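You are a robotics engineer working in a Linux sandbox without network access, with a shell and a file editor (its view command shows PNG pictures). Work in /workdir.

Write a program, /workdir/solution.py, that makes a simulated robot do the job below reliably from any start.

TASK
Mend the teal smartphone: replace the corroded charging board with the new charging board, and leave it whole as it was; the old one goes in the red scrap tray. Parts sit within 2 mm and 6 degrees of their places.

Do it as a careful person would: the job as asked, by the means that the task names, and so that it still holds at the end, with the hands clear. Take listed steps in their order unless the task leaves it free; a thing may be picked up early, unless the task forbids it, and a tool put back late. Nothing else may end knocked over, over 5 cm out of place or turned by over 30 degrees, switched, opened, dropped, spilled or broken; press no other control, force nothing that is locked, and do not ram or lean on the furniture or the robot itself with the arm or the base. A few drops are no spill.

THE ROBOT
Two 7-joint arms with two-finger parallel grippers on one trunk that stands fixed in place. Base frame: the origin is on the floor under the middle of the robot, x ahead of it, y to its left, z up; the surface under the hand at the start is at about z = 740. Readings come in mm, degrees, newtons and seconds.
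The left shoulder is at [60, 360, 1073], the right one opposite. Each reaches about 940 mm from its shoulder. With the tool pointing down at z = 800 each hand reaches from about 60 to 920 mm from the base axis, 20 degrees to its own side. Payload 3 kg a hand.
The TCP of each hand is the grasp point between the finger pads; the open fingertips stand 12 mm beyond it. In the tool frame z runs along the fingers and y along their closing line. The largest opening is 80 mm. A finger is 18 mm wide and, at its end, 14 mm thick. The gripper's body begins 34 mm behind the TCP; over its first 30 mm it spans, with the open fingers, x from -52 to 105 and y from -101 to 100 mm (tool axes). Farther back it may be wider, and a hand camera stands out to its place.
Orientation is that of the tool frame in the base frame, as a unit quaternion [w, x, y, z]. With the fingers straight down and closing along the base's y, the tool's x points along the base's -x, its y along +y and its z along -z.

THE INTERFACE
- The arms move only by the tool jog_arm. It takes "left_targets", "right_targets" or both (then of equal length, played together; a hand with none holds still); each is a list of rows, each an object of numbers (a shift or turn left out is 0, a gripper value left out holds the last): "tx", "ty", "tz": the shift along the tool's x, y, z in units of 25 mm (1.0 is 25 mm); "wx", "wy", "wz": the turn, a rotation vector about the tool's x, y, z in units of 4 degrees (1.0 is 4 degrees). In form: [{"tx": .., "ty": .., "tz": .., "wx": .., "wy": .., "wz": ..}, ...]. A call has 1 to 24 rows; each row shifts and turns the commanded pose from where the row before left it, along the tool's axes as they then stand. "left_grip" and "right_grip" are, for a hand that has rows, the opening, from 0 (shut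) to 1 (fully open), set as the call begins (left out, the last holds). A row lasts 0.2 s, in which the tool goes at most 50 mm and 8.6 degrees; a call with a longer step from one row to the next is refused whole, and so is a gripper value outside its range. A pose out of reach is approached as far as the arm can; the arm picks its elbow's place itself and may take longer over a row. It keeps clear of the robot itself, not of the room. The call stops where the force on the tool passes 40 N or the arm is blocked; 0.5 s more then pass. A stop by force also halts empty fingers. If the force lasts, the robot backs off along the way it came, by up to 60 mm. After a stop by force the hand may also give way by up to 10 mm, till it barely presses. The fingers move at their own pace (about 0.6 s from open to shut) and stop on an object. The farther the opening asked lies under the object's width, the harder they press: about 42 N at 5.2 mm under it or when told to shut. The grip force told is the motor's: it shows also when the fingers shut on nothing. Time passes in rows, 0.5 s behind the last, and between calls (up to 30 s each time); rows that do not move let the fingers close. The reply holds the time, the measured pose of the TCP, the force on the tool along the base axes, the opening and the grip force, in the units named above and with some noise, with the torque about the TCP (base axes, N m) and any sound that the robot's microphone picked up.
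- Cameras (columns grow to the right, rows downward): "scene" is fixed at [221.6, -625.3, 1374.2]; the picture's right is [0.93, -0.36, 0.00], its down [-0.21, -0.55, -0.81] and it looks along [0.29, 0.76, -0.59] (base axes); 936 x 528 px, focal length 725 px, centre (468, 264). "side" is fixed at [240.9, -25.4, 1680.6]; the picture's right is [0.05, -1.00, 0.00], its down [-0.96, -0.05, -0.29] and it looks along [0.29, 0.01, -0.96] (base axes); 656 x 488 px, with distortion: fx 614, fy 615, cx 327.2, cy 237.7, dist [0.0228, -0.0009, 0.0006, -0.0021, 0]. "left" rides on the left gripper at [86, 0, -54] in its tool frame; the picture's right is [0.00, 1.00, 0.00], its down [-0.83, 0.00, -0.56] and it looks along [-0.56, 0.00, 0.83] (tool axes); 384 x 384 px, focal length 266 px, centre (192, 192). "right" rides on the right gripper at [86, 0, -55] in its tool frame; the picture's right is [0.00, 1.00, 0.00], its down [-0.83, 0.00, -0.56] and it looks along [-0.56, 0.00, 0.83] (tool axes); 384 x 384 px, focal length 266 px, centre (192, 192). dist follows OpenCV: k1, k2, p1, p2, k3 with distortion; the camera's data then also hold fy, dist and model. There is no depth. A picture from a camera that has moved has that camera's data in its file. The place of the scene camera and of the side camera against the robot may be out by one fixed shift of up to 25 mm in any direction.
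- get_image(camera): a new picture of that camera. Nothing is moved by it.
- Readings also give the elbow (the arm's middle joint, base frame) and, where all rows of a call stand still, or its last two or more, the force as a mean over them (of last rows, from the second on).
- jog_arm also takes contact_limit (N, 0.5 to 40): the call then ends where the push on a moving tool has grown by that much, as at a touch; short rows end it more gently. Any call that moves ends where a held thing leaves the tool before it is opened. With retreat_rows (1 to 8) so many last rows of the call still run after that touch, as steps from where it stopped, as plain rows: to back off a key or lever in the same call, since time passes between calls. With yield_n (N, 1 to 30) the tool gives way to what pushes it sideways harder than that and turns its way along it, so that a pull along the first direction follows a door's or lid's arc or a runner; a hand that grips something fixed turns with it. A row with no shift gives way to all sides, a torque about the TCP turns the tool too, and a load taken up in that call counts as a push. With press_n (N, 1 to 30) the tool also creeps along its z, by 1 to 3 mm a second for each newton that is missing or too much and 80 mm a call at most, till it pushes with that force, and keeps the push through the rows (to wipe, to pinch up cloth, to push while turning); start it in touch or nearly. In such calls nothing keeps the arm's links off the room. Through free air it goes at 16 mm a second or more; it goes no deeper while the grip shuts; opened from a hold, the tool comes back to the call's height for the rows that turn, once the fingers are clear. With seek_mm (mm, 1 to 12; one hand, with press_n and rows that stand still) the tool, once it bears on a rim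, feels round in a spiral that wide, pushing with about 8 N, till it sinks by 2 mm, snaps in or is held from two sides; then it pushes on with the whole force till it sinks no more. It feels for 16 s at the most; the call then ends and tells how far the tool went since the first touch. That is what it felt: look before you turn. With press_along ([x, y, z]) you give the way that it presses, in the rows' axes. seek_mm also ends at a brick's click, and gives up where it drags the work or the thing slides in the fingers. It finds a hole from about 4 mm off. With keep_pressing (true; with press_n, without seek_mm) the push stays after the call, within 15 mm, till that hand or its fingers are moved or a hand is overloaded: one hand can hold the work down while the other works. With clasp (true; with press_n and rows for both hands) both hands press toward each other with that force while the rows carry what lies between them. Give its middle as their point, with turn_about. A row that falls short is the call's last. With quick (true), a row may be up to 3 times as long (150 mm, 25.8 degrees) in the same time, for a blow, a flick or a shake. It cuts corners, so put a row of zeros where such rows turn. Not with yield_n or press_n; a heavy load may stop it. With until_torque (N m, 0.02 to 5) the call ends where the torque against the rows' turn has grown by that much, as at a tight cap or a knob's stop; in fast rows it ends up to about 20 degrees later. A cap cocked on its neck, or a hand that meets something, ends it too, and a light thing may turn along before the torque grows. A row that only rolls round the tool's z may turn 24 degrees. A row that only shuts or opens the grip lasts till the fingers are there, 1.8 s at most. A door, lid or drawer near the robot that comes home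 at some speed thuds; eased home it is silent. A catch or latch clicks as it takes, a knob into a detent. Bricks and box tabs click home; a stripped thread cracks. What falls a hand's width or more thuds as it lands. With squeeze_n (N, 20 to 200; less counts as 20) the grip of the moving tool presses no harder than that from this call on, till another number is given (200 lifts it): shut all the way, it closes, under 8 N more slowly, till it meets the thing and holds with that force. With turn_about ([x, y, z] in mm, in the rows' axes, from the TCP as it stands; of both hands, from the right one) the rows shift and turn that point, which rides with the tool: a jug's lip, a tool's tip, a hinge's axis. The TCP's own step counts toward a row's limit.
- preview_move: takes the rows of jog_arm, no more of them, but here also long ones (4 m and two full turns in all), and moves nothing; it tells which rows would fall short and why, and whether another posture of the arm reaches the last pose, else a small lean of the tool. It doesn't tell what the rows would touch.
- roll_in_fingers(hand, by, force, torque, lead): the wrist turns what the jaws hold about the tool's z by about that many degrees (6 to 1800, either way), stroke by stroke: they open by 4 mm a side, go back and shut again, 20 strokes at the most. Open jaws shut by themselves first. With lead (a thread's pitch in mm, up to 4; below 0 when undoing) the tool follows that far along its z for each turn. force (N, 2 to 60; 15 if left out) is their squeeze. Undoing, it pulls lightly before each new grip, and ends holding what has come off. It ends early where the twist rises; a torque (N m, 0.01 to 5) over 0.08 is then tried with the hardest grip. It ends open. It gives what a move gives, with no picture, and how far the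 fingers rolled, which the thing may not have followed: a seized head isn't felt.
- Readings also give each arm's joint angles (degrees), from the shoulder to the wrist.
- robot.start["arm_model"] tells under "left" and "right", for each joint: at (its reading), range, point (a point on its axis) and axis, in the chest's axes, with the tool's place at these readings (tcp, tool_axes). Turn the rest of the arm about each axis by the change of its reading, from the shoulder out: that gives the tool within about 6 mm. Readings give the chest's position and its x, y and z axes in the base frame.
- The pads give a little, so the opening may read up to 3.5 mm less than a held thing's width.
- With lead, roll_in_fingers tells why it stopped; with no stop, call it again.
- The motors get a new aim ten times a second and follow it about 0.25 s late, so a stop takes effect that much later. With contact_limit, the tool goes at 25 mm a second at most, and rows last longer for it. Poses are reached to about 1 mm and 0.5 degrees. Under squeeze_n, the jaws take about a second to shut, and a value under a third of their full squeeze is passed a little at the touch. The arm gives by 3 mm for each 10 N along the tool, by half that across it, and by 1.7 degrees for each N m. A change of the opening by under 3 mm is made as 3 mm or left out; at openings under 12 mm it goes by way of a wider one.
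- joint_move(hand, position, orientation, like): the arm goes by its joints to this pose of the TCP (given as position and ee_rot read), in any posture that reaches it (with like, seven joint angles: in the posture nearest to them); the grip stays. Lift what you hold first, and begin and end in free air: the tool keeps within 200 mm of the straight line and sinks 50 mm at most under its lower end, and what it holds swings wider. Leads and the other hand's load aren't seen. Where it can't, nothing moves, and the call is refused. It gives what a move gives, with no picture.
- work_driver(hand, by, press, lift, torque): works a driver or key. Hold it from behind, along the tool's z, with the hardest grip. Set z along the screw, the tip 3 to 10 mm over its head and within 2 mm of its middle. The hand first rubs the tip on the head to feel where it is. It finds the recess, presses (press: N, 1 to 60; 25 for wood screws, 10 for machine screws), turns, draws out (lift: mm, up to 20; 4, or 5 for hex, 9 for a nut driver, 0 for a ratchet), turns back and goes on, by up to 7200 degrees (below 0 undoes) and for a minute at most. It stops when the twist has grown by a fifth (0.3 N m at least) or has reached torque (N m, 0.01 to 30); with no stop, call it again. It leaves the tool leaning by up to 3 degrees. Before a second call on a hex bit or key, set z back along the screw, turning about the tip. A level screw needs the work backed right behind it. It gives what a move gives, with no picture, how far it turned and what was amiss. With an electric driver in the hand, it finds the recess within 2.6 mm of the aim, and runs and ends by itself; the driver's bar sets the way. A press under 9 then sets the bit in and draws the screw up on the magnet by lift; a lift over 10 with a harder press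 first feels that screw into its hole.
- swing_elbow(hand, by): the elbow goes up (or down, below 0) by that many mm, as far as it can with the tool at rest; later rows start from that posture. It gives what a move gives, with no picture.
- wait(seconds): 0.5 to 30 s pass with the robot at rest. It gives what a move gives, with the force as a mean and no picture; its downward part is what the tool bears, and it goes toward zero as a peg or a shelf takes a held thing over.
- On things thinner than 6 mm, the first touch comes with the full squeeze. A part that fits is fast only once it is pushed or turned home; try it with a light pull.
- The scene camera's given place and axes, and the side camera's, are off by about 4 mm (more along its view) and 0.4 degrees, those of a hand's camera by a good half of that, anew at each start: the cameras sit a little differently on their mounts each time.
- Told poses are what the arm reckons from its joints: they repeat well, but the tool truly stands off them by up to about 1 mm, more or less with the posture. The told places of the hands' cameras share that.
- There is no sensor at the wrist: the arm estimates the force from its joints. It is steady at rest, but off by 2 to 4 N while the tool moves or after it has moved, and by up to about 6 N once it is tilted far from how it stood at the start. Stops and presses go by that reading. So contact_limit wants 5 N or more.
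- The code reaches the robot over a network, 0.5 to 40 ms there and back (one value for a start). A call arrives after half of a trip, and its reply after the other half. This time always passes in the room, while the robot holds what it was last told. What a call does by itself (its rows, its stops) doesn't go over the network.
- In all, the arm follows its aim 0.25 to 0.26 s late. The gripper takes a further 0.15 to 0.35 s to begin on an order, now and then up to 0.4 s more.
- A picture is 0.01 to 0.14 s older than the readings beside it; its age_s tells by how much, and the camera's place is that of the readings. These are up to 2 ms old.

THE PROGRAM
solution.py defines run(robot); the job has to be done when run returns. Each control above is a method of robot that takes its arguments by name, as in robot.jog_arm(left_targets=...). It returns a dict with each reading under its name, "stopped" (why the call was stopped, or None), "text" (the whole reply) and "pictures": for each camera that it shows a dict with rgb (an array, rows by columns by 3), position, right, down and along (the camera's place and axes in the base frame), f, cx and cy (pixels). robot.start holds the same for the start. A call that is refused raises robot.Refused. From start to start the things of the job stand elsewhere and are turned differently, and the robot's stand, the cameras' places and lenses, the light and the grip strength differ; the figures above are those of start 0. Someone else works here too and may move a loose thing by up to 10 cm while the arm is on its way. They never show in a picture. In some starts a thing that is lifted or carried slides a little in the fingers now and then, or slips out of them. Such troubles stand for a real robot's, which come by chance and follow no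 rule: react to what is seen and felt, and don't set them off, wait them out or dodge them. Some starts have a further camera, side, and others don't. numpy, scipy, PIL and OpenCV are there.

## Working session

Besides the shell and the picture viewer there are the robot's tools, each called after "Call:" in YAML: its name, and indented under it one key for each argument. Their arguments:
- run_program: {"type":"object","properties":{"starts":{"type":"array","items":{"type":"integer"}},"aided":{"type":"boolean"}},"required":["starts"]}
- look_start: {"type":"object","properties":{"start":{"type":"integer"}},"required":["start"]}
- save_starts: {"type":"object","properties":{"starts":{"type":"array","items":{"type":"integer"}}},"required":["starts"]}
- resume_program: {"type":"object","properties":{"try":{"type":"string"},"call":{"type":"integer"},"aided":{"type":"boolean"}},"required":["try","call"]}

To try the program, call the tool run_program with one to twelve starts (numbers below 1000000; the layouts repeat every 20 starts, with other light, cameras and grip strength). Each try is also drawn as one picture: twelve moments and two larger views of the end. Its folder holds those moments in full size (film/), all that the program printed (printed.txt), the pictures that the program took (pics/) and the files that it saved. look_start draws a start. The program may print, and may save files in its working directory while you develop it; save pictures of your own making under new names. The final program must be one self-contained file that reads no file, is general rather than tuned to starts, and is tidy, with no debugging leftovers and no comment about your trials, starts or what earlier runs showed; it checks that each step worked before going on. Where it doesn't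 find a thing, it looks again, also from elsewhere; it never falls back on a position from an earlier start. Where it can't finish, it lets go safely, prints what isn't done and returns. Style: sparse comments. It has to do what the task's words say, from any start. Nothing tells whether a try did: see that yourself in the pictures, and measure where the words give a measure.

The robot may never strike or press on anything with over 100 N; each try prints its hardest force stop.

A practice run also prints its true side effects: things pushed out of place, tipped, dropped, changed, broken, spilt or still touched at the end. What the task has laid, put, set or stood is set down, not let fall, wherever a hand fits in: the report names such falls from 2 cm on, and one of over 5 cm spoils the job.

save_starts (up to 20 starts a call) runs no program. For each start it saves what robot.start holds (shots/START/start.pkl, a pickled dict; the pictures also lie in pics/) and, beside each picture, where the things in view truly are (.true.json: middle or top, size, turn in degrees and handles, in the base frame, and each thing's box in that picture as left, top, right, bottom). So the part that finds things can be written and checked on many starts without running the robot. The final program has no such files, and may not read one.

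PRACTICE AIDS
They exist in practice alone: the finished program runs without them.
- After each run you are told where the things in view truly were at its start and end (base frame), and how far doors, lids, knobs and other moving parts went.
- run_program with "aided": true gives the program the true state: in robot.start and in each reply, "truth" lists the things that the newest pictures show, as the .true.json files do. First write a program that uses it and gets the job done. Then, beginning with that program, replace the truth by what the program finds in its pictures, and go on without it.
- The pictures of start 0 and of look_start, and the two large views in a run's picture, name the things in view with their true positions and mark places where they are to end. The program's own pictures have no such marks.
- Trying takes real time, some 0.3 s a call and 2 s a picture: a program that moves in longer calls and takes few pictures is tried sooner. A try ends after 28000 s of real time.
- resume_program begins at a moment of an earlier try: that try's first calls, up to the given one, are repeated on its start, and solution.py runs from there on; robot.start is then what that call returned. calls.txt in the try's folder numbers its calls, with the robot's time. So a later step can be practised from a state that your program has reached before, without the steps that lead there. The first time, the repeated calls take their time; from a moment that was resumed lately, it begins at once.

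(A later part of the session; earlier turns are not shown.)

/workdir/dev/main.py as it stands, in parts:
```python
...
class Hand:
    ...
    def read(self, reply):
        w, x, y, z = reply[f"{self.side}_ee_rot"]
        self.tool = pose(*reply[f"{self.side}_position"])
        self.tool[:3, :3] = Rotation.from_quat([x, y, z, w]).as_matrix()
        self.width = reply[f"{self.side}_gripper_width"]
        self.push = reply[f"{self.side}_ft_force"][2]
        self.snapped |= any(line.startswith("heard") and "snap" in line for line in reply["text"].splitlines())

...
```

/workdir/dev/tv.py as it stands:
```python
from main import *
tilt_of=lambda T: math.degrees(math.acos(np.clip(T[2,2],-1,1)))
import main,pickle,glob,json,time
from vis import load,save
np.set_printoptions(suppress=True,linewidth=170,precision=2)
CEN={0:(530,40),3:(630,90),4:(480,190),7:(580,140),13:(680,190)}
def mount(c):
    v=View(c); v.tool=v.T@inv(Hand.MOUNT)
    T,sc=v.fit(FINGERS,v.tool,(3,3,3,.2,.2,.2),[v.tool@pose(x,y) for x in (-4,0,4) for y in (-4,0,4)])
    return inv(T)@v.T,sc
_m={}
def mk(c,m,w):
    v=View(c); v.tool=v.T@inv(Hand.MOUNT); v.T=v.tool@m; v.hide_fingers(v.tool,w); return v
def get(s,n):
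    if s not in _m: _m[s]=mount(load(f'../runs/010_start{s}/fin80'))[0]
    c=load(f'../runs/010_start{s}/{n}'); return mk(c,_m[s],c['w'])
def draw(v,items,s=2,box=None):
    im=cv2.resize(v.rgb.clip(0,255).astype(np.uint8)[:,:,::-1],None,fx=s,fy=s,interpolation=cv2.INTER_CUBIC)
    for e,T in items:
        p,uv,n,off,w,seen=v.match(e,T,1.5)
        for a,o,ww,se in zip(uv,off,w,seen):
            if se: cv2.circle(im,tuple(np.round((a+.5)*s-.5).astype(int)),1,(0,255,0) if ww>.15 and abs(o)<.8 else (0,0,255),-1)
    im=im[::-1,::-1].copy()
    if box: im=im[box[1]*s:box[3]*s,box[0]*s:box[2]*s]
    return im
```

```bash
cd /workdir; sed -n 700,1100p dev/main.py; cat dev/inj.py; cat dev/debug.py; cat dev/mkd.sh
```

```text
        self.travel(raised(tool, 20), 0)
        if hand.lower(tool[2, 3]) > 3:
            raise Mishap("the fingers do not get into the tray")
        hand.move(pose(*(way * tray[:2, :2] @ away)) @ hand.aim, step=4, contact_limit=12)
        hand.go(pose(*(-4 * tray[:2, :2] @ away)) @ hand.aim)
        self.locate(TRAY)

    def rub_away(self, part, T, blocker):
        """Slide the part away from the blocker with the shut fingers on its top."""
        if blocker is part:
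            away = T[:2, 2] / norm(T[:2, 2])
        else:
            P = self.place_of(blocker)
            q = (inv(P) @ T)[:2, 3]
            axis = np.argmax(np.abs(q) - np.divide(blocker.size[:2], 2))
            away = P[:2, axis] * np.sign(q[axis])
        hand, top = self.hand, apply(T, part.corners())[:, 2].max()
        yaw = min((math.degrees(math.atan2(*way[::-1])) for way in (away, -away)), key=abs)
        tool = pose(*(T[:2, 3] + 3 * away), top + FINGERTIP + 6, hand.limit(yaw)) @ DOWN
        self.travel(tool, 0)
        hand.grip(0)
        if hand.lower(T[2, 3] + FINGERTIP + 1.5) > 1:
            hand.move(pose(*(30 * away)) @ hand.aim, step=3, press_n=7)
            hand.ease()
        hand.go(at_height(hand.aim, top + FINGERTIP + 10), step=6)

    def reach_for(self, part, goal):
        """Measure the part, make room around it if need be, and give its pose and a grasp."""
        if part in self.inside:
            self.use(self.seat(part))
            self.approach(part, self.seat(part), goal)
            self.track_phone(self.hand.look())
            return self.seat(part), self.grasps(part, self.seat(part), goal)[0]
        for _ in range(4):
            T = self.locate(part, goal)
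            grasp = self.plan_grasp(part, T, goal)
            if grasp.blocker is None:
                return T, grasp
            if grasp.blocker is TRAY:
                self.draw_tray(T)
            else:
                self.rub_away(part, T, grasp.blocker)
            self.use(T, goal)
        raise Mishap(f"there is no room for the fingers beside the {part.name}")

    def feel_top(self, part, tool):
        """How much higher than reckoned the part is, from a touch on its top."""
        hand = self.hand
        hand.go(raised(tool, 8), 0, step=10)
        hand.grip(0)
        error = hand.lower(tool[2, 3] + part.size[2] - part.tip - 3) - 3
        if abs(error) > 2.2:
            raise Mishap(f"the {part.name} is not under the fingertips")
        hand.lift(8)
        return error

    def pick(self, part, goal):
        """Grip and lift the part; tells whether that grip serves to fit it."""
        T, grasp = self.reach_for(part, goal)
        hand, tool, board = self.hand, grasp.tool, part in BOARDS
        self.poses[part], self.nominal = T, inv(tool) @ T
        if leaning(T) or not grasp.plain:
            self.travel(tool @ pose(z=-25))
        # A board rolls in the pads if gripped a little too deep, and escapes if too shallow.
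        if board and not leaning(T):
            tool = raised(tool, self.feel_top(part, tool))
        if abs(hand.width - grasp.opening) > 2:
            hand.grip(grasp.opening)
        hand.settle(tool @ pose(z=-8), 0.6)
        if hand.lower(tool[2, 3], 0.3 if board else 0.6, tool[:3, 2]) > (1 if board else 2.5):
            self.margin += 1.5
            raise Mishap(f"the fingers do not get down beside the {part.name}")
        # A hard grip can jolt a clipped part out and in again, and it then sits much tighter.
        hand.grip(0, 20 if board or part in self.inside else 200)
        if not -4 < hand.width - grasp.span < 1.5:
            raise Mishap(f"the fingers missed the {part.name}")
        hand.held, hand.hold, self.margin = part, hand.width, 1.5
        self.inside.discard(part)
        hand.lift(12, step=2.5)
        if hand.push < -8:
            hand.lift(-12, step=1.5)
            hand.loosen()
            raise Mishap(f"the {part.name} does not come loose")
        if leaning(T):
            hand.lift(max(self.mat + CARRY - apply(hand.aim @ self.nominal, part.corners())[:, 2].min(), 0))
        return grasp.plain

    def grip_on(self, part):
        """The held part's pose in the tool's frame, seen against the bare mat."""
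        view = self.hand.look()
        starts = [view.tool @ nudged(self.nominal, (x, 0, z, 0, pitch, 0))
                  for x, z, pitch in itertools.product((-5, -2.5, 0, 2.5, 5), (0, 3), (-8, 0, 8))]
        T, score = view.fit(part.edges, view.tool @ self.nominal, (4, 4, 3, 8, 8, 2), starts)
        grip = inv(view.tool) @ T
        off = gap(grip, self.nominal)
        if score < FOUND or norm(off[:3]) > 4 or abs(off[3]) > 11 or abs(off[4]) > 7:
            raise Mishap(f"the {part.name} sits askew in the fingers")
        if not self.hand.can_turn(self.fitting(part, grip)):
            raise Mishap(f"the {part.name} has to be gripped the other way round")
        return grip

    def hover(self, T, height):
        """Hold the part that high over T, turned like it as far as the wrist goes."""
        yaw = yaw_of(T @ inv(self.nominal) @ DOWN)
        self.travel(T @ pose(z=height, yaw=self.hand.limit(yaw) - yaw) @ inv(self.nominal))

    def lay(self, part, T):
        hand = self.hand
        self.hover(T, 12)
        hand.lower((T @ inv(self.nominal))[2, 3], 0.6)
        self.poses[part] = at_height(level(hand.tool @ self.nominal), T[2, 3])
        hand.loosen()
        hand.lift(20)

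    def on_mat(self, T):
        return T[2, 3] < self.mat + 1.5

    def fetch(self, part, goal):
        """Take the part into a hand that can bring it to goal; failing that, toward the other hand."""
        start = self.place_of(part)
        able = [hand for hand in (self.hand, *self.hands) if hand.reaches(start, goal)]
        grasp = self.plan_grasp(part, start, goal) if able and self.on_mat(start) else None
        if grasp and grasp.plain and not grasp.blocker:
            self.spot = at_height(level(start), self.mat)
        else:
            self.spot = self.free_spot(part, able[:1] or self.hands)
        self.use(start, goal)
        plain = self.pick(part, goal)
        if not self.hand.reaches(goal):
            raise Mishap(f"the {part.name} has to change hands")
        return plain

    def set_aside(self, part):
        if part in self.inside or not self.on_mat(self.locate(part)):
            self.fetch(part, self.seat(part))
            self.lay(part, self.spot)
            if not self.on_mat(self.locate(part)):
                raise Mishap(f"the {part.name} does not lie on the mat")

    def in_tray(self):
        tray = self.locate(TRAY)
        red, green, blue = self.hand.look().colours(raised(tray, 6), 84, 60)
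        foreign = (np.abs(green - blue) > 0.3 * np.maximum(green, blue) + 5) & (green + blue > 0.7 * red) | (green > red)
        return foreign.sum() > 0.02 * 24 ** 2

    def scrap(self):
        if self.in_tray() and OLD not in self.inside:
            return
        if OLD not in self.inside:
            self.locate(OLD)
        tray = self.poses[TRAY]
        self.fetch(OLD, at_height(pose(*tray[:3, 3], yaw_of(self.place_of(OLD))), self.mat))
        hand = self.hand
        floor = pose(*tray[:2, 3], self.mat + 4, yaw_of(hand.aim @ self.nominal))
        self.hover(floor, CARRY - 3)
        view = hand.look()
        view.hide(apply(view.tool @ self.nominal, OLD.corners(1)))
        T, score = view.fit(TRAY.edges, tray, (5, 5, 1, 0.2, 0.2, 3))
        if score < FOUND - 0.15 or not view.colour_fits(TRAY, T):
            raise Mishap("the tray has moved")
        self.lay(OLD, floor)
        if not self.in_tray():
            raise Mishap("the corroded board is not in the tray")

    def fitting(self, part, grip):
        """Tool pose that seats the held part, with the closing line kept level."""
        seat = self.seat(part)
        tool = seat @ inv(grip)
        tool = nudged(tool, (0, 0, 0, *(math.degrees(math.asin(tool[2, 1])) * tool[:3, 0])))
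        tool[:3, 3] += apply(seat, part.key) - apply(tool @ grip, part.key)
        return raised(tool, seat[2, 3] - apply(tool @ grip, part.corners())[:, 2].min())

    def align(self, part, grip, bias):
        """Bring the part to just over its guides; gives the tool's height with the part seated."""
        hand = self.hand
        self.travel(raised(self.fitting(part, grip), part.lead + 5))
        for attempt in range(4):
            view = hand.look()
            view.hide(apply(view.tool @ grip, part.corners(0.5)))
            self.track_phone(view)
            shift = self.seat(part)[:3, :2] @ (bias[0] + part.shy, bias[1])
            error = gap(pose(*shift) @ self.fitting(part, grip), view.tool)
            seated = nudged(hand.tool, error)
            if attempt and norm(error[:2]) < 0.4:
                break
            hand.settle(raised(seated, part.lead + 1.5), 0.3)
        return seated[2, 3]

    def check_seated(self, part):
        self.approach(part, self.seat(part), None)
        view = self.hand.look()
        self.track_phone(view)
        T, score = view.fit(part.edges, self.seat(part), (2, 2, 0.2, 0.2, 0.2, 2))
        self.poses[part] = T
        error = gap(T, self.seat(part))
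        if score < FOUND or norm(error[:2]) > 1.0 or abs(error[5]) > 1.5:
            raise Mishap(f"the {part.name} is not in its seat")

    def install(self, part):
        self.locate(part, self.seat(part))
        if not self.fetch(part, self.seat(part)):
            raise Mishap(f"the {part.name} needs a better grip")
        hand = self.hand
        hand.snapped = False
        for attempt, bias in enumerate(((0, 0), (0, 0), (0.6, 0), (-0.6, 0), (0, 0.6), (0, -0.6))):
            if attempt or leaning(self.poses[part]) or self.poses[part][2, 3] > self.mat + 9:
                self.hover(self.spot, 12)
            z = self.align(part, self.grip_on(part), bias)
            if hand.lower(z - 1) - 1 < part.slack:
                break
            hand.go(at_height(hand.aim, z + part.lead + 3), step=3)
        else:
            raise Mishap(f"the {part.name} does not go into its guides")
        if part.snaps:
            hand.press()
        self.poses[part] = self.seat(part)
        hand.loosen()
        hand.lift(20)
        self.check_seated(part)
        if part.snaps and not hand.snapped:
            raise Mishap(f"the {part.name} has not snapped in")
        self.inside.add(part)

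    def recover(self):
        hand = self.hand
        if hand.held:
            self.lay(hand.held, self.spot)
        else:
            hand.loosen()
            hand.go(at_height(hand.aim, max(hand.aim[2, 3], self.mat + 60)), step=10)

    def persist(self, step, *args):
        for attempt in range(8):
            try:
                if attempt:
                    self.recover()
                    for thing in (TRAY, CLAMP):
                        if thing in self.poses:
                            self.locate(thing)
                return step(*args)
            except Mishap as mishap:
                print(f"{mishap}; trying again")
        raise Mishap("too many tries")

    def withdraw(self):
        try:
            self.recover()
        except Mishap:
            self.hand.lower(self.mat + FINGERTIP + 2)
            self.hand.loosen()
        self.park(self.hand)

    def steps(self):
        yield "find the phone", self.find_phone
        for thing in (NEW, TRAY):
            yield f"find the {thing.name}", self.locate, thing
        for part in (HOUSING, BATTERY, SPEAKER):
            yield f"take out the {part.name}", self.set_aside, part
        yield "put the corroded board in the scrap tray", self.scrap
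        for part in (NEW, SPEAKER, BATTERY, HOUSING):
            yield f"fit the {part.name}", self.install, part
        yield "check the scrap tray", self.scrap


def run(robot):
    job = Job(robot)
    steps = list(job.steps())
    try:
        while steps:
            job.persist(*steps[0][1:])
            steps.pop(0)
        print("The phone is mended.")
    except (Mishap, robot.Refused) as trouble:
        print(f"Giving up ({trouble}). Not done: {'; '.join(step[0] for step in steps)}.")
    with contextlib.suppress(Mishap, robot.Refused):
        job.withdraw()

# ---- dev-only: drop parts on the way ----
import random, os
_rng = random.Random(os.urandom(8))
_P = {'housing': 0.4, 'battery': 0.35, 'speaker': 0.35, 'corroded board': 0.5, 'new board': 0.4}
_done = {}
_move = Hand.move
def _mv(self, target, width=None, step=40.0, **o):
    way = gap(target, self.aim)
    if self.held and norm(way[:2]) > 80 and not o:
        part = self.held
        key = (part.name, len(_last.get('sounds', [])), _last.get('phase'))
        if key not in _done:
            _done[key] = _rng.random() < _P[part.name]
            if _done[key]:
                f = _rng.uniform(0.15, 0.8)
                _move(self, nudged(self.aim, way * f), None, step)
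                self.held = None
                _move(self, nudged(self.aim, way * 10 / norm(way[:2])), self.width + 10, 5)
                _print(f'INJECT {part.name} f={f:.2f}'); _log.write(f'INJECT {part.name} f={f:.2f} at {_short(self.tool)}\n')
                raise Mishap('slipped')
    return _move(self, target, width, step, **o)
Hand.move = _mv
_persist = Job.persist
def _ps(self, step, *a):
    _last['phase'] = (step.__name__, a); return _persist(self, step, *a)
Job.persist = _ps


# ---- dev-only tracing ----
import functools, pickle, traceback
np.set_printoptions(suppress=True, linewidth=170, precision=2)
_n = [0]
def tilt_of(T): return math.degrees(math.acos(np.clip(T[2, 2], -1, 1)))
_last = {}
def _short(a):
    if isinstance(a, Thing): return a.name
    if isinstance(a, np.ndarray) and a.shape == (4, 4):
        T = a @ DOWN if a[2, 2] < 0 else a
        return f"({a[0,3]:.1f},{a[1,3]:.1f},{a[2,3]:.1f} y{yaw_of(T):.1f} t{tilt_of(T):.1f})"
    if isinstance(a, (tuple, list)): return '[' + ' '.join(map(_short, a)) + ']'
    if isinstance(a, (float, np.floating)): return f'{a:.2f}'
    if isinstance(a, (View, Hand)): return ''
    if isinstance(a, Grasp): return f'{_short(a.tool)} span{a.span} open{a.opening} plain={a.plain} blocker={_short(a.blocker)}'
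    return str(a)
def _trace(cls, name, extra=None):
    f = getattr(cls, name)
    @functools.wraps(f)
    def g(self, *a, **k):
        r = f(self, *a, **k)
        _log.write(f"{_last.get('t')} #{_last.get('calls')} {name} {' '.join(map(_short, a))} -> {_short(r)} {extra(self, r, *a) if extra else ''}\n"); _log.flush()
        return r
    setattr(cls, name, g)
_log = open('log.txt', 'w')
_read = Hand.read
def _r(self, reply):
    _read(self, reply); _last['t'] = reply['t']
    _last['calls'] = _last.get('calls', -2) + 1
    h = [l for l in reply['text'].split('\n') if 'heard' in l]
    if h or reply['stopped']: _log.write(f"{reply['t']}    {h} stopped={reply['stopped']} z={self.tool[2,3]} F={reply[self.side+'_ft_force']} w={self.width}\n")
    if h: _last.setdefault('sounds', []).append(h[0].split(':', 1)[1].strip()[:12])
Hand.read = _r
_pic = Hand.picture
def _p(self):
    v = _pic(self); _n[0] += 1; v.n = _n[0]; v.items = []; _last['view'] = v; _last['calls'] += 1
    _last.setdefault('views', []).append(v); v.width = self.width
    return v
Hand.picture = _p
_fit = View.fit
_depth = [0]
def _f(self, edges, guess, spread, *a, **k):
    r = _fit(self, edges, guess, spread, *a, **k)
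    if not _depth[0]:
        name = next((t.name for t in (CLAMP, CLOSED, TRAY, HOUSING, BATTERY, SPEAKER, OLD, NEW) if t.edges is edges), 'fingers')
        self.items.append((name, edges, r[0]))
        _log.write(f"      pic{self.n} fit {name} {_short(r)} d={gap(r[0], guess)}\n")
    return r
View.fit = _f
_find = View.find
def _fd(self, thing, *a):
    _depth[0] += 1; r = _find(self, thing, *a); _depth[0] -= 1
    if len(a) < 4: self.items.append((thing.name, thing.edges, r[0])); _log.write(f"      pic{self.n} find {thing.name} {_short(r)}\n")
    return r
View.find = _fd
_trace(Hand, 'lower', lambda s, r, *a: f'F={s.push}')
_trace(Hand, 'press', lambda s, r, *a: f'z={s.tool[2,3]} F={s.push}')
_trace(Hand, 'grip', lambda s, r, *a: f'w={s.width} z={s.tool[2,3]}')
_trace(Hand, 'settle', lambda s, r, *a: f'err={gap(a[0], s.tool)}')
for _m in ('locate', 'free_spot', 'pick', 'lay', 'align', 'check_seated', 'scrap', 'install', 'set_aside', 'recover', 'draw_tray', 'rub_away', 'plan_grasp', 'measure', 'feel_top'): _trace(Job, _m)
_trace(Job, 'grip_on', lambda s, r, *a: f'off={gap(r, s.nominal)}')
_print = print
def print(*a):
    _print(_last.get('t'), *a); _log.write('!!! ' + ' '.join(map(str, a)) + '\n')
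_run = run
def run(robot):
    try:
        _run(robot)
    finally:
        _print('sounds', _last.get('sounds'))
        pickle.dump([dict(n=v.n, rgb=v.rgb.clip(0, 255).astype(np.uint8), T=v.T, tool=v.tool, f=v.f, centre=v.centre, hidden=v.hidden, items=v.items, width=v.width) for v in _last.get('views', [])], open('views.pkl', 'wb'))
        _log.close()
_measure = Job.measure
def _ms(self, view, thing, guess):
    r = _measure(self, view, thing, guess); view.items.append((thing.name, self.model(thing).edges, r[0]))
    if leaning(r[0]): _depth[0] += 1; _log.write(f"      lean score {view.fit(thing.edges, r[0], (.1,) * 6)[1]:.2f}\n"); _depth[0] -= 1
    return r
Job.measure = _ms
#!/bin/bash
cat /workdir/dev/main.py /workdir/dev/debug.py "$@" > /workdir/solution.py
```

```bash
cd /workdir; cp dev/main.py dev/main_028.py; bash dev/mkd.sh dev/inj.py; python3 -c "import ast;ast.parse(open('solution.py').read())"; ls runs | tail -5
```

```text
027_start44
028_start44
028_start47
028_start57
028_start59
```

Call:
run_program:
  starts: [41,45,46,52,48,53]

```text
start 41: the program ran to its end; ended at 389 s after 368 calls; force stops 0; side effects: none; picture: runs/029_start41/film.png
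truly, at the start (base frame, mm): new charging board middle [480.0, -45.0, 755.0], turned -90.0 degrees; teal housing middle [530.0, 90.0, 768.0], turned -90.0 degrees; mend scrap top [557.0, -50.0, 750.0], turned -5.0 degrees; clamped smartphone middle [530.0, 90.0, 758.0], turned -90.0 degrees; cream job board middle [500.0, 90.0, 759.0], turned -90.0 degrees; smartphone leaflet middle [807.0, 103.0, 873.0], turned -95.0 degrees; red scrap tray middle [557.0, -50.0, 756.0], turned -5.0 degrees
truly, at the end (base frame, mm): new charging board middle [480.0, 90.0, 767.0], turned -90.0 degrees; teal housing middle [531.0, 90.0, 768.0], turned -90.0 degrees; corroded charging board middle [559.0, -51.0, 752.0], turned -82.0 degrees; mend scrap top [557.0, -50.0, 750.0], turned -5.0 degrees
INJECT corroded board f=0.27
109.9 slipped; trying again
381.6 The phone is mended.
sounds ['pop', 'pop', 'snap', 'snap']

start 45: the program ran to its end; ended at 397 s after 376 calls; force stops 1, the hardest at 40 N; side effects: none; picture: runs/029_start45/film.png
truly, at the start (base frame, mm): new charging board middle [580.0, 5.0, 755.0], turned -90.0 degrees; teal housing middle [630.0, 140.0, 768.0], turned -90.0 degrees; mend scrap top [646.0, -34.0, 750.0], turned 98.0 degrees; clamped smartphone middle [630.0, 140.0, 758.0], turned -90.0 degrees; red scrap tray middle [646.0, -34.0, 756.0], turned 98.0 degrees; cream job board middle [600.0, 140.0, 759.0], turned -90.0 degrees; smartphone leaflet middle [885.0, 190.0, 873.0], turned -88.0 degrees
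truly, at the end (base frame, mm): new charging board middle [580.0, 141.0, 767.0], turned -90.0 degrees; teal housing middle [630.0, 140.0, 768.0], turned -90.0 degrees; corroded charging board middle [660.0, -37.0, 752.0], turned -90.0 degrees; mend scrap top [658.0, -36.0, 750.0], turned 98.0 degrees
INJECT housing f=0.44
34.1 slipped; trying again
INJECT new board f=0.28
226.8 slipped; trying again
390.6 The phone is mended.
sounds ['pop', 'pop', 'snap', 'snap']

start 46: the program ran to its end; ended at 312 s after 304 calls; force stops 0; side effects: none; picture: runs/029_start46/film.png
truly, at the start (base frame, mm): new charging board middle [580.0, 5.0, 755.0], turned -90.0 degrees; teal housing middle [630.0, 140.0, 768.0], turned -90.0 degrees; mend scrap top [662.0, -2.0, 750.0], turned 163.0 degrees; red scrap tray middle [662.0, -2.0, 756.0], turned 163.0 degrees; cream job board middle [600.0, 140.0, 759.0], turned -90.0 degrees; clamped smartphone middle [630.0, 140.0, 758.0], turned -90.0 degrees
truly, at the end (base frame, mm): new charging board middle [580.0, 140.0, 767.0], turned -90.0 degrees; black battery pack middle [511.0, 235.0, 748.0], turned -80.0 degrees; black speaker unit middle [585.0, 140.0, 768.0], turned -90.0 degrees; teal housing middle [640.0, 253.0, 751.0], turned -90.0 degrees; corroded charging board middle [664.0, -2.0, 752.0], turned -90.0 degrees; mend scrap top [662.0, -2.0, 750.0], turned 163.0 degrees
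199.4 the fingers do not get down beside the battery; trying again
216.8 the fingers do not get down beside the battery; trying again
233.2 the fingers do not get down beside the battery; trying again
247.6 the fingers do not get down beside the battery; trying again
262.2 the fingers do not get down beside the battery; trying again
276.6 the fingers do not get down beside the battery; trying again
289.8 the fingers do not get down beside the battery; trying again
304.6 the fingers do not get down beside the battery; trying again
304.6 Giving up (too many tries). Not done: fit the battery; fit the housing; check the scrap tray.
sounds ['pop', 'pop', 'snap']

start 52: the program ran to its end; ended at 502 s after 342 calls; force stops 0; side effects: none; picture: runs/029_start52/film.png
truly, at the start (base frame, mm): new charging board middle [530.0, 5.0, 755.0], turned -90.0 degrees; teal housing middle [580.0, 140.0, 768.0], turned -90.0 degrees; mend scrap top [614.0, 10.0, 750.0], turned -32.0 degrees; clamped smartphone middle [580.0, 140.0, 758.0], turned -90.0 degrees; cream job board middle [550.0, 140.0, 759.0], turned -90.0 degrees; red scrap tray middle [614.0, 10.0, 756.0], turned -32.0 degrees; smartphone leaflet middle [847.0, 186.0, 873.0], turned -94.0 degrees
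truly, at the end (base frame, mm): new charging board middle [530.0, 5.0, 755.0], turned -90.0 degrees; black battery pack middle [444.0, 192.0, 748.0], turned -90.0 degrees; black speaker unit middle [466.0, 116.0, 749.0], turned -90.0 degrees; teal housing middle [591.0, 249.0, 751.0], turned -90.0 degrees; corroded charging board middle [573.0, 61.0, 748.0], turned -114.0 degrees; mend scrap top [614.0, 10.0, 750.0], turned -32.0 degrees
77.8 the speaker slipped out; trying again
114.8 the corroded board slipped out; trying again
172.6 the corroded board is not to be seen; trying again
225.2 the corroded board is not to be seen; trying again
280.2 the corroded board is not to be seen; trying again
336.3 the corroded board is not to be seen; trying again
389.5 the corroded board is not to be seen; trying again
440.5 the corroded board is not to be seen; trying again
494.6 the corroded board is not to be seen; trying again
494.6 Giving up (too many tries). Not done: put the corroded board in the scrap tray; fit the new board; fit the speaker; fit the battery; fit the housing; check the scrap tray.
sounds ['pop', 'pop']

start 48: the program ran to its end; ended at 627 s after 372 calls; force stops 0; side effects: none; picture: runs/029_start48/film.png
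truly, at the start (base frame, mm): new charging board middle [430.0, 55.0, 755.0], turned -90.0 degrees; teal housing middle [480.0, 190.0, 768.0], turned -90.0 degrees; mend scrap top [408.0, -39.0, 750.0], turned -157.0 degrees; red scrap tray middle [408.0, -39.0, 756.0], turned -157.0 degrees; clamped smartphone middle [480.0, 190.0, 758.0], turned -90.0 degrees; cream job board middle [450.0, 190.0, 759.0], turned -90.0 degrees; smartphone leaflet middle [760.0, 156.0, 873.0], turned -82.0 degrees
truly, at the end (base frame, mm): new charging board middle [431.0, 55.0, 755.0], turned -90.0 degrees; black battery pack middle [472.0, 190.0, 769.0], turned -90.0 degrees; black speaker unit middle [435.0, 190.0, 768.0], turned -90.0 degrees; teal housing middle [490.0, 246.0, 763.0], turned -86.0 degrees; mend scrap top [408.0, -39.0, 750.0], turned -157.0 degrees; clamped smartphone middle [480.0, 190.0, 758.0], turned -90.0 degrees; cream job board middle [450.0, 190.0, 759.0], turned -90.0 degrees
INJECT housing f=0.44
37.5 slipped; trying again
125.2 there is no room for the fingers beside the housing; trying again
207.6 there is no room for the fingers beside the housing; trying again
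294.2 there is no room for the fingers beside the housing; trying again
376.6 there is no room for the fingers beside the housing; trying again
458.6 there is no room for the fingers beside the housing; trying again
538.5 there is no room for the fingers beside the housing; trying again
620.2 there is no room for the fingers beside the housing; trying again
620.2 Giving up (too many tries). Not done: take out the housing; take out the battery; take out the speaker; put the corroded board in the scrap tray; fit the new board; fit the speaker; fit the battery; fit the housing; check the scrap tray.
sounds ['pop']

start 53: the program ran to its end; ended at 536 s after 571 calls; force stops 0; side effects: none; picture: runs/029_start53/film.png
truly, at the start (base frame, mm): new charging board middle [630.0, 55.0, 755.0], turned -90.0 degrees; teal housing middle [680.0, 190.0, 768.0], turned -90.0 degrees; mend scrap top [705.0, -55.0, 750.0], turned -90.0 degrees; red scrap tray middle [705.0, -55.0, 756.0], turned -90.0 degrees; cream job board middle [650.0, 190.0, 759.0], turned -90.0 degrees; clamped smartphone middle [680.0, 190.0, 758.0], turned -90.0 degrees
truly, at the end (base frame, mm): new charging board middle [629.0, 190.0, 767.0], turned -90.0 degrees; teal housing middle [680.0, 190.0, 768.0], turned -90.0 degrees; corroded charging board middle [705.0, -54.0, 752.0], turned -90.0 degrees; mend scrap top [705.0, -55.0, 750.0], turned -90.0 degrees
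INJECT battery f=0.68
61.0 slipped; trying again
379.1 the battery does not go into its guides; trying again
INJECT housing f=0.59
432.6 slipped; trying again
462.0 the housing needs a better grip; trying again
529.1 The phone is mended.
sounds ['pop', 'pop', 'snap', 'snap']
```

```bash
cd /workdir; grep -n "battery" runs/029_start46/log.txt | head -60 | cut -c1-220; awk '$1>185 && $1<220' runs/029_start46/log.txt | cut -c1-220 | head -50
```

```text
34:44.1 #39 free_spot battery [] -> (491.8,190.3,746.8 y0.1 t0.0) 
39:51.6 #45 pick battery (620.9,140.6,766.4 y0.1 t0.0) -> True 
41:60.0 #51 lay battery (491.8,190.3,746.8 y0.1 t0.0) -> None 
42:      pic15 find battery [(491.7,191.4,746.1 y0.0 t0.4) 1.00]
43:      pic15 fit battery [(491.7,191.4,746.1 y0.0 t0.5) 1.00] d=[-0.03  0.    0.04  0.03  0.05  0.01]
44:      pic15 fit battery [(491.7,191.4,746.1 y0.0 t0.1) 1.00] d=[-0.03  0.   -0.75  0.01  0.15  0.  ]
45:61.2 #53 measure  battery (491.6,191.3,746.8 y-0.0 t0.0) -> [(491.7,191.4,746.1 y0.0 t0.0) True] 
46:61.2 #53 locate battery -> (491.7,191.4,746.1 y0.0 t0.0) 
47:61.2 #53 set_aside battery -> None 
144:      pic40 find battery [(509.8,234.3,746.3 y10.3 t0.5) 0.94]
145:      pic40 fit battery [(509.8,234.3,746.3 y10.3 t0.6) 0.94] d=[-0.04 -0.01  0.03  0.05  0.08  0.04]
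146:      pic40 fit battery [(509.8,234.3,746.4 y10.2 t0.1) 0.94] d=[-0.02 -0.01 -0.43  0.01  0.09 -0.13]
147:189.2 #180 measure  battery (491.7,191.4,746.1 y0.0 t0.0) -> [(509.8,234.3,746.4 y10.2 t0.0) True] 
148:      pic41 find battery [(510.2,235.6,746.0 y10.1 t0.5) 0.97]
149:      pic41 fit battery [(510.2,235.6,746.1 y10.1 t0.6) 0.98] d=[-0.04 -0.    0.05 -0.08  0.07 -0.01]
150:      pic41 fit battery [(510.2,235.6,746.1 y10.1 t0.2) 0.97] d=[-0.06 -0.   -0.75 -0.02  0.15  0.01]
151:190.2 #182 measure  battery (509.8,234.3,746.4 y10.2 t0.0) -> [(510.2,235.6,746.1 y10.1 t0.0) True] 
152:190.2 #182 locate battery (621.4,141.0,766.4 y0.1 t0.0) -> (510.2,235.6,746.1 y10.1 t0.0) 
153:190.2 #182 plan_grasp battery (510.2,235.6,746.1 y10.1 t0.0) (621.4,141.0,766.4 y0.1 t0.0) -> (510.2,235.6,759.5 y10.1 t0.0) span46 open58 plain=True blocker=None 
154:      pic42 find battery [(510.3,235.6,745.9 y10.1 t0.4) 0.98]
155:      pic42 fit battery [(510.3,235.6,745.9 y10.0 t0.4) 0.98] d=[-0.03 -0.    0.04 -0.07  0.04 -0.01]
156:      pic42 fit battery [(510.2,235.6,746.0 y10.1 t0.1) 0.98] d=[-0.1  -0.01 -0.82 -0.03  0.13  0.02]
157:191.2 #184 measure  battery (510.2,235.6,746.1 y10.1 t0.0) -> [(510.2,235.6,746.0 y10.1 t0.0) True] 
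158:191.2 #184 locate battery (621.4,141.0,766.4 y0.1 t0.0) -> (510.2,235.6,746.0 y10.1 t0.0) 
159:191.2 #184 plan_grasp battery (510.2,235.6,746.0 y10.1 t0.0) (621.4,141.0,766.4 y0.1 t0.0) -> (510.2,235.6,759.4 y10.1 t0.0) span46 open58 plain=True blocker=None 
164:!!! the fingers do not get down beside the battery; trying again
172:      pic45 find battery [(510.5,235.6,746.0 y10.0 t0.6) 0.95]
173:      pic45 fit battery [(510.4,235.6,746.1 y10.0 t0.7) 0.96] d=[-0.06 -0.    0.08 -0.06  0.12 -0.01]
174:      pic45 fit battery [(510.5,235.6,746.1 y10.1 t0.1) 0.94] d=[ 0.    0.01 -0.73 -0.02  0.14  0.02]
175:207.3 #201 measure  battery (510.2,235.6,746.0 y10.1 t0.0) -> [(510.5,235.6,746.1 y10.1 t0.0) True] 
176:207.3 #201 locate battery (621.2,140.8,766.8 y0.2 t0.0) -> (510.5,235.6,746.1 y10.1 t0.0) 
177:207.3 #201 plan_grasp battery (510.5,235.6,746.1 y10.1 t0.0) (621.2,140.8,766.8 y0.2 t0.0) -> (510.5,235.6,759.5 y10.1 t0.0) span46 open58 plain=True blocker=None 
178:      pic46 find battery [(510.4,235.7,746.0 y10.1 t0.6) 0.97]
179:      pic46 fit battery [(510.4,235.7,746.1 y10.0 t0.8) 0.97] d=[-0.05 -0.    0.06 -0.22  0.07 -0.04]
180:      pic46 fit battery [(510.3,235.7,746.1 y10.1 t0.1) 0.95] d=[-0.08 -0.   -0.69 -0.02  0.12  0.02]
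181:208.2 #203 measure  battery (510.5,235.6,746.1 y10.1 t0.0) -> [(510.3,235.7,746.1 y10.1 t0.0) True] 
182:208.2 #203 locate battery (621.2,140.8,766.8 y0.2 t0.0) -> (510.3,235.7,746.1 y10.1 t0.0) 
183:208.2 #203 plan_grasp battery (510.3,235.7,746.1 y10.1 t0.0) (621.2,140.8,766.8 y0.2 t0.0) -> (510.3,235.7,759.5 y10.1 t0.0) span46 open58 plain=True blocker=None 
188:!!! the fingers do not get down beside the battery; trying again
196:      pic49 find battery [(510.2,235.7,746.1 y10.1 t0.7) 0.96]
197:      pic49 fit battery [(510.1,235.7,746.2 y10.1 t0.8) 0.96] d=[-0.06 -0.01  0.08  0.01  0.14  0.01]
198:      pic49 fit battery [(510.2,235.7,746.1 y10.1 t0.1) 0.93] d=[ 0.02  0.01 -0.67 -0.04  0.14  0.02]
199:226.1 #220 measure  battery (510.3,235.7,746.1 y10.1 t0.0) -> [(510.2,235.7,746.1 y10.1 t0.0) True] 
200:226.1 #220 locate battery (621.0,140.8,766.8 y0.1 t0.0) -> (510.2,235.7,746.1 y10.1 t0.0) 
201:226.1 #220 plan_grasp battery (510.2,235.7,746.1 y10.1 t0.0) (621.0,140.8,766.8 y0.1 t0.0) -> (510.2,235.7,759.5 y10.1 t0.0) span46 open58 plain=True blocker=None 
202:      pic50 find battery [(510.3,235.6,746.1 y10.0 t0.4) 0.98]
203:      pic50 fit battery [(510.2,235.6,746.1 y10.0 t0.5) 0.98] d=[-0.04 -0.    0.05 -0.06  0.07 -0.01]
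204:      pic50 fit battery [(510.2,235.6,746.1 y10.0 t0.1) 0.97] d=[-0.03  0.   -0.67 -0.03  0.13  0.02]
205:227.8 #222 measure  battery (510.2,235.7,746.1 y10.1 t0.0) -> [(510.2,235.6,746.1 y10.0 t0.0) True] 
206:227.8 #222 locate battery (621.0,140.8,766.8 y0.1 t0.0) -> (510.2,235.6,746.1 y10.0 t0.0) 
207:227.8 #222 plan_grasp battery (510.2,235.6,746.1 y10.0 t0.0) (621.0,140.8,766.8 y0.1 t0.0) -> (510.2,235.6,759.5 y10.0 t0.0) span46 open58 plain=True blocker=None 
212:!!! the fingers do not get down beside the battery; trying again
220:      pic53 find battery [(510.3,235.9,745.9 y10.0 t0.9) 0.96]
221:      pic53 fit battery [(510.2,235.9,746.0 y10.0 t1.0) 0.97] d=[-0.08 -0.01  0.1  -0.05  0.17 -0.01]
222:      pic53 fit battery [(510.3,236.0,745.9 y10.1 t0.1) 0.91] d=[ 0.07  0.02 -0.67 -0.02  0.14  0.03]
223:241.0 #235 measure  battery (510.2,235.6,746.1 y10.0 t0.0) -> [(510.3,236.0,745.9 y10.1 t0.0) True] 
224:241.0 #235 locate battery (620.7,140.6,766.6 y0.1 t0.0) -> (510.3,236.0,745.9 y10.1 t0.0) 
225:241.0 #235 plan_grasp battery (510.3,236.0,745.9 y10.1 t0.0) (620.7,140.6,766.6 y0.1 t0.0) -> (510.3,236.0,759.3 y10.1 t0.0) span46 open58 plain=True blocker=None 
226:      pic54 find battery [(510.3,235.6,745.8 y10.0 t0.8) 0.99]
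227:      pic54 fit battery [(510.3,235.6,745.9 y10.0 t1.0) 0.98] d=[-0.07 -0.01  0.09 -0.09  0.15 -0.02]
188.0 #178 check_seated speaker -> None 
188.0 #178 install speaker -> None 
189.2 #180 measure  battery (491.7,191.4,746.1 y0.0 t0.0) -> [(509.8,234.3,746.4 y10.2 t0.0) True] 
190.2 #182 measure  battery (509.8,234.3,746.4 y10.2 t0.0) -> [(510.2,235.6,746.1 y10.1 t0.0) True] 
190.2 #182 locate battery (621.4,141.0,766.4 y0.1 t0.0) -> (510.2,235.6,746.1 y10.1 t0.0) 
190.2 #182 plan_grasp battery (510.2,235.6,746.1 y10.1 t0.0) (621.4,141.0,766.4 y0.1 t0.0) -> (510.2,235.6,759.5 y10.1 t0.0) span46 open58 plain=True blocker=None 
191.2 #184 measure  battery (510.2,235.6,746.1 y10.1 t0.0) -> [(510.2,235.6,746.0 y10.1 t0.0) True] 
191.2 #184 locate battery (621.4,141.0,766.4 y0.1 t0.0) -> (510.2,235.6,746.0 y10.1 t0.0) 
191.2 #184 plan_grasp battery (510.2,235.6,746.0 y10.1 t0.0) (621.4,141.0,766.4 y0.1 t0.0) -> (510.2,235.6,759.4 y10.1 t0.0) span46 open58 plain=True blocker=None 
196.7 #191 settle (510.2,235.6,767.4 y10.1 t0.0) 0.60 -> None err=[ 0.13  0.22  0.03  0.1   0.12 -0.02]
198.3    [] stopped=stopped in row 6 (left hand): the force on the tool changed by as much as was asked; the commanded pose now lies on the row's line, as far along as the tool got z=764.8 F=[0.5, 1.3, 2.1] w=58.1
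199.4    [] stopped=stopped in row 3 (left hand): the force on the tool changed by as much as was asked; the commanded pose now lies on the row's line, as far along as the tool got z=764.9 F=[0.1, 1.4, 1.6] w=58.1
199.4 #193 lower 759.43 0.60 [ 0.  0. -1.] -> 5.47 F=1.6
202.0 #195 recover  -> None 
204.2 #197 measure  scrap tray (662.4,-1.4,745.1 y162.8 t0.0) -> [(662.9,-1.5,745.4 y-17.1 t0.0) True] 
204.2 #197 locate scrap tray -> (662.9,-1.5,745.4 y-17.1 t0.0) 
205.6 #199 measure  phone (630.4,141.0,746.4 y0.1 t0.0) -> [(630.2,140.8,746.8 y0.2 t0.0) True] 
205.6 #199 locate phone -> (630.2,140.8,746.8 y0.2 t0.0) 
207.3 #201 measure  battery (510.2,235.6,746.0 y10.1 t0.0) -> [(510.5,235.6,746.1 y10.1 t0.0) True] 
207.3 #201 locate battery (621.2,140.8,766.8 y0.2 t0.0) -> (510.5,235.6,746.1 y10.1 t0.0) 
207.3 #201 plan_grasp battery (510.5,235.6,746.1 y10.1 t0.0) (621.2,140.8,766.8 y0.2 t0.0) -> (510.5,235.6,759.5 y10.1 t0.0) span46 open58 plain=True blocker=None 
208.2 #203 measure  battery (510.5,235.6,746.1 y10.1 t0.0) -> [(510.3,235.7,746.1 y10.1 t0.0) True] 
208.2 #203 locate battery (621.2,140.8,766.8 y0.2 t0.0) -> (510.3,235.7,746.1 y10.1 t0.0) 
208.2 #203 plan_grasp battery (510.3,235.7,746.1 y10.1 t0.0) (621.2,140.8,766.8 y0.2 t0.0) -> (510.3,235.7,759.5 y10.1 t0.0) span46 open58 plain=True blocker=None 
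213.8 #210 settle (510.3,235.7,767.5 y10.1 t0.0) 0.60 -> None err=[-0.06  0.37 -0.09  0.    0.    0.34]
215.6    [] stopped=stopped in row 6 (left hand): the force on the tool changed by as much as was asked; the commanded pose now lies on the row's line, as far along as the tool got z=764.5 F=[1.1, 1.2, 3.5] w=58.1
216.8    [] stopped=stopped in row 4 (left hand): the force on the tool changed by as much as was asked; the commanded pose now lies on the row's line, as far along as the tool got z=764.6 F=[1.1, 1.2, 3.7] w=58.1
216.8 #212 lower 759.51 0.60 [ 0.  0. -1.] -> 5.09 F=3.7
219.3 #214 recover  -> None 
```

View /workdir/runs/029_start46/film.png

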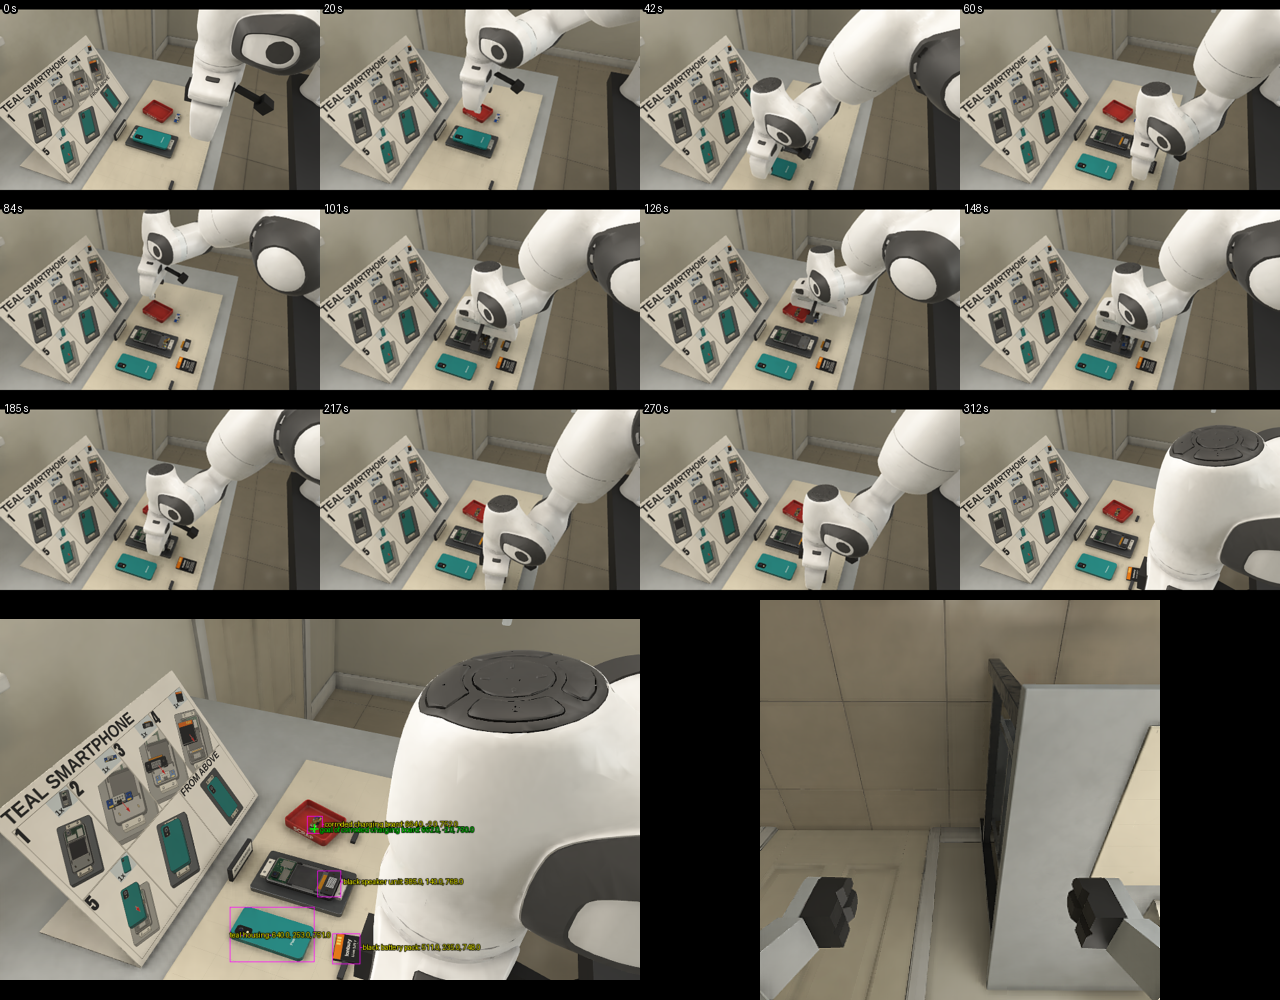

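```bash
cd /workdir/dev; python3 show.py 029_start46 9 13 41 42 44 46; cat show.py
```

```text
from tv import *
import sys
def views(run):
    out={}
    for d in pickle.load(open(glob.glob(f'/workdir/runs/{run}*')[0]+'/views.pkl','rb')):
        v=View.__new__(View); v.__dict__.update(d); v.rgb=d['rgb'].astype(np.float32); out[d['n']]=v
    return out
if __name__=='__main__':
    V=views(sys.argv[1]); ns=[int(a) for a in sys.argv[2:]] or list(V)
    s=2 if len(ns)<=6 else 1; ims=[]
    for n in ns:
        v=V[n]; last={name:(e,T) for name,e,T in v.items}
        im=draw(v,list(last.values()),s); cv2.putText(im,str(n),(5,18),0,.6,(0,255,255),2); ims.append(im)
    save(ims,cols=min(len(ns),3 if s==2 else 5))
```

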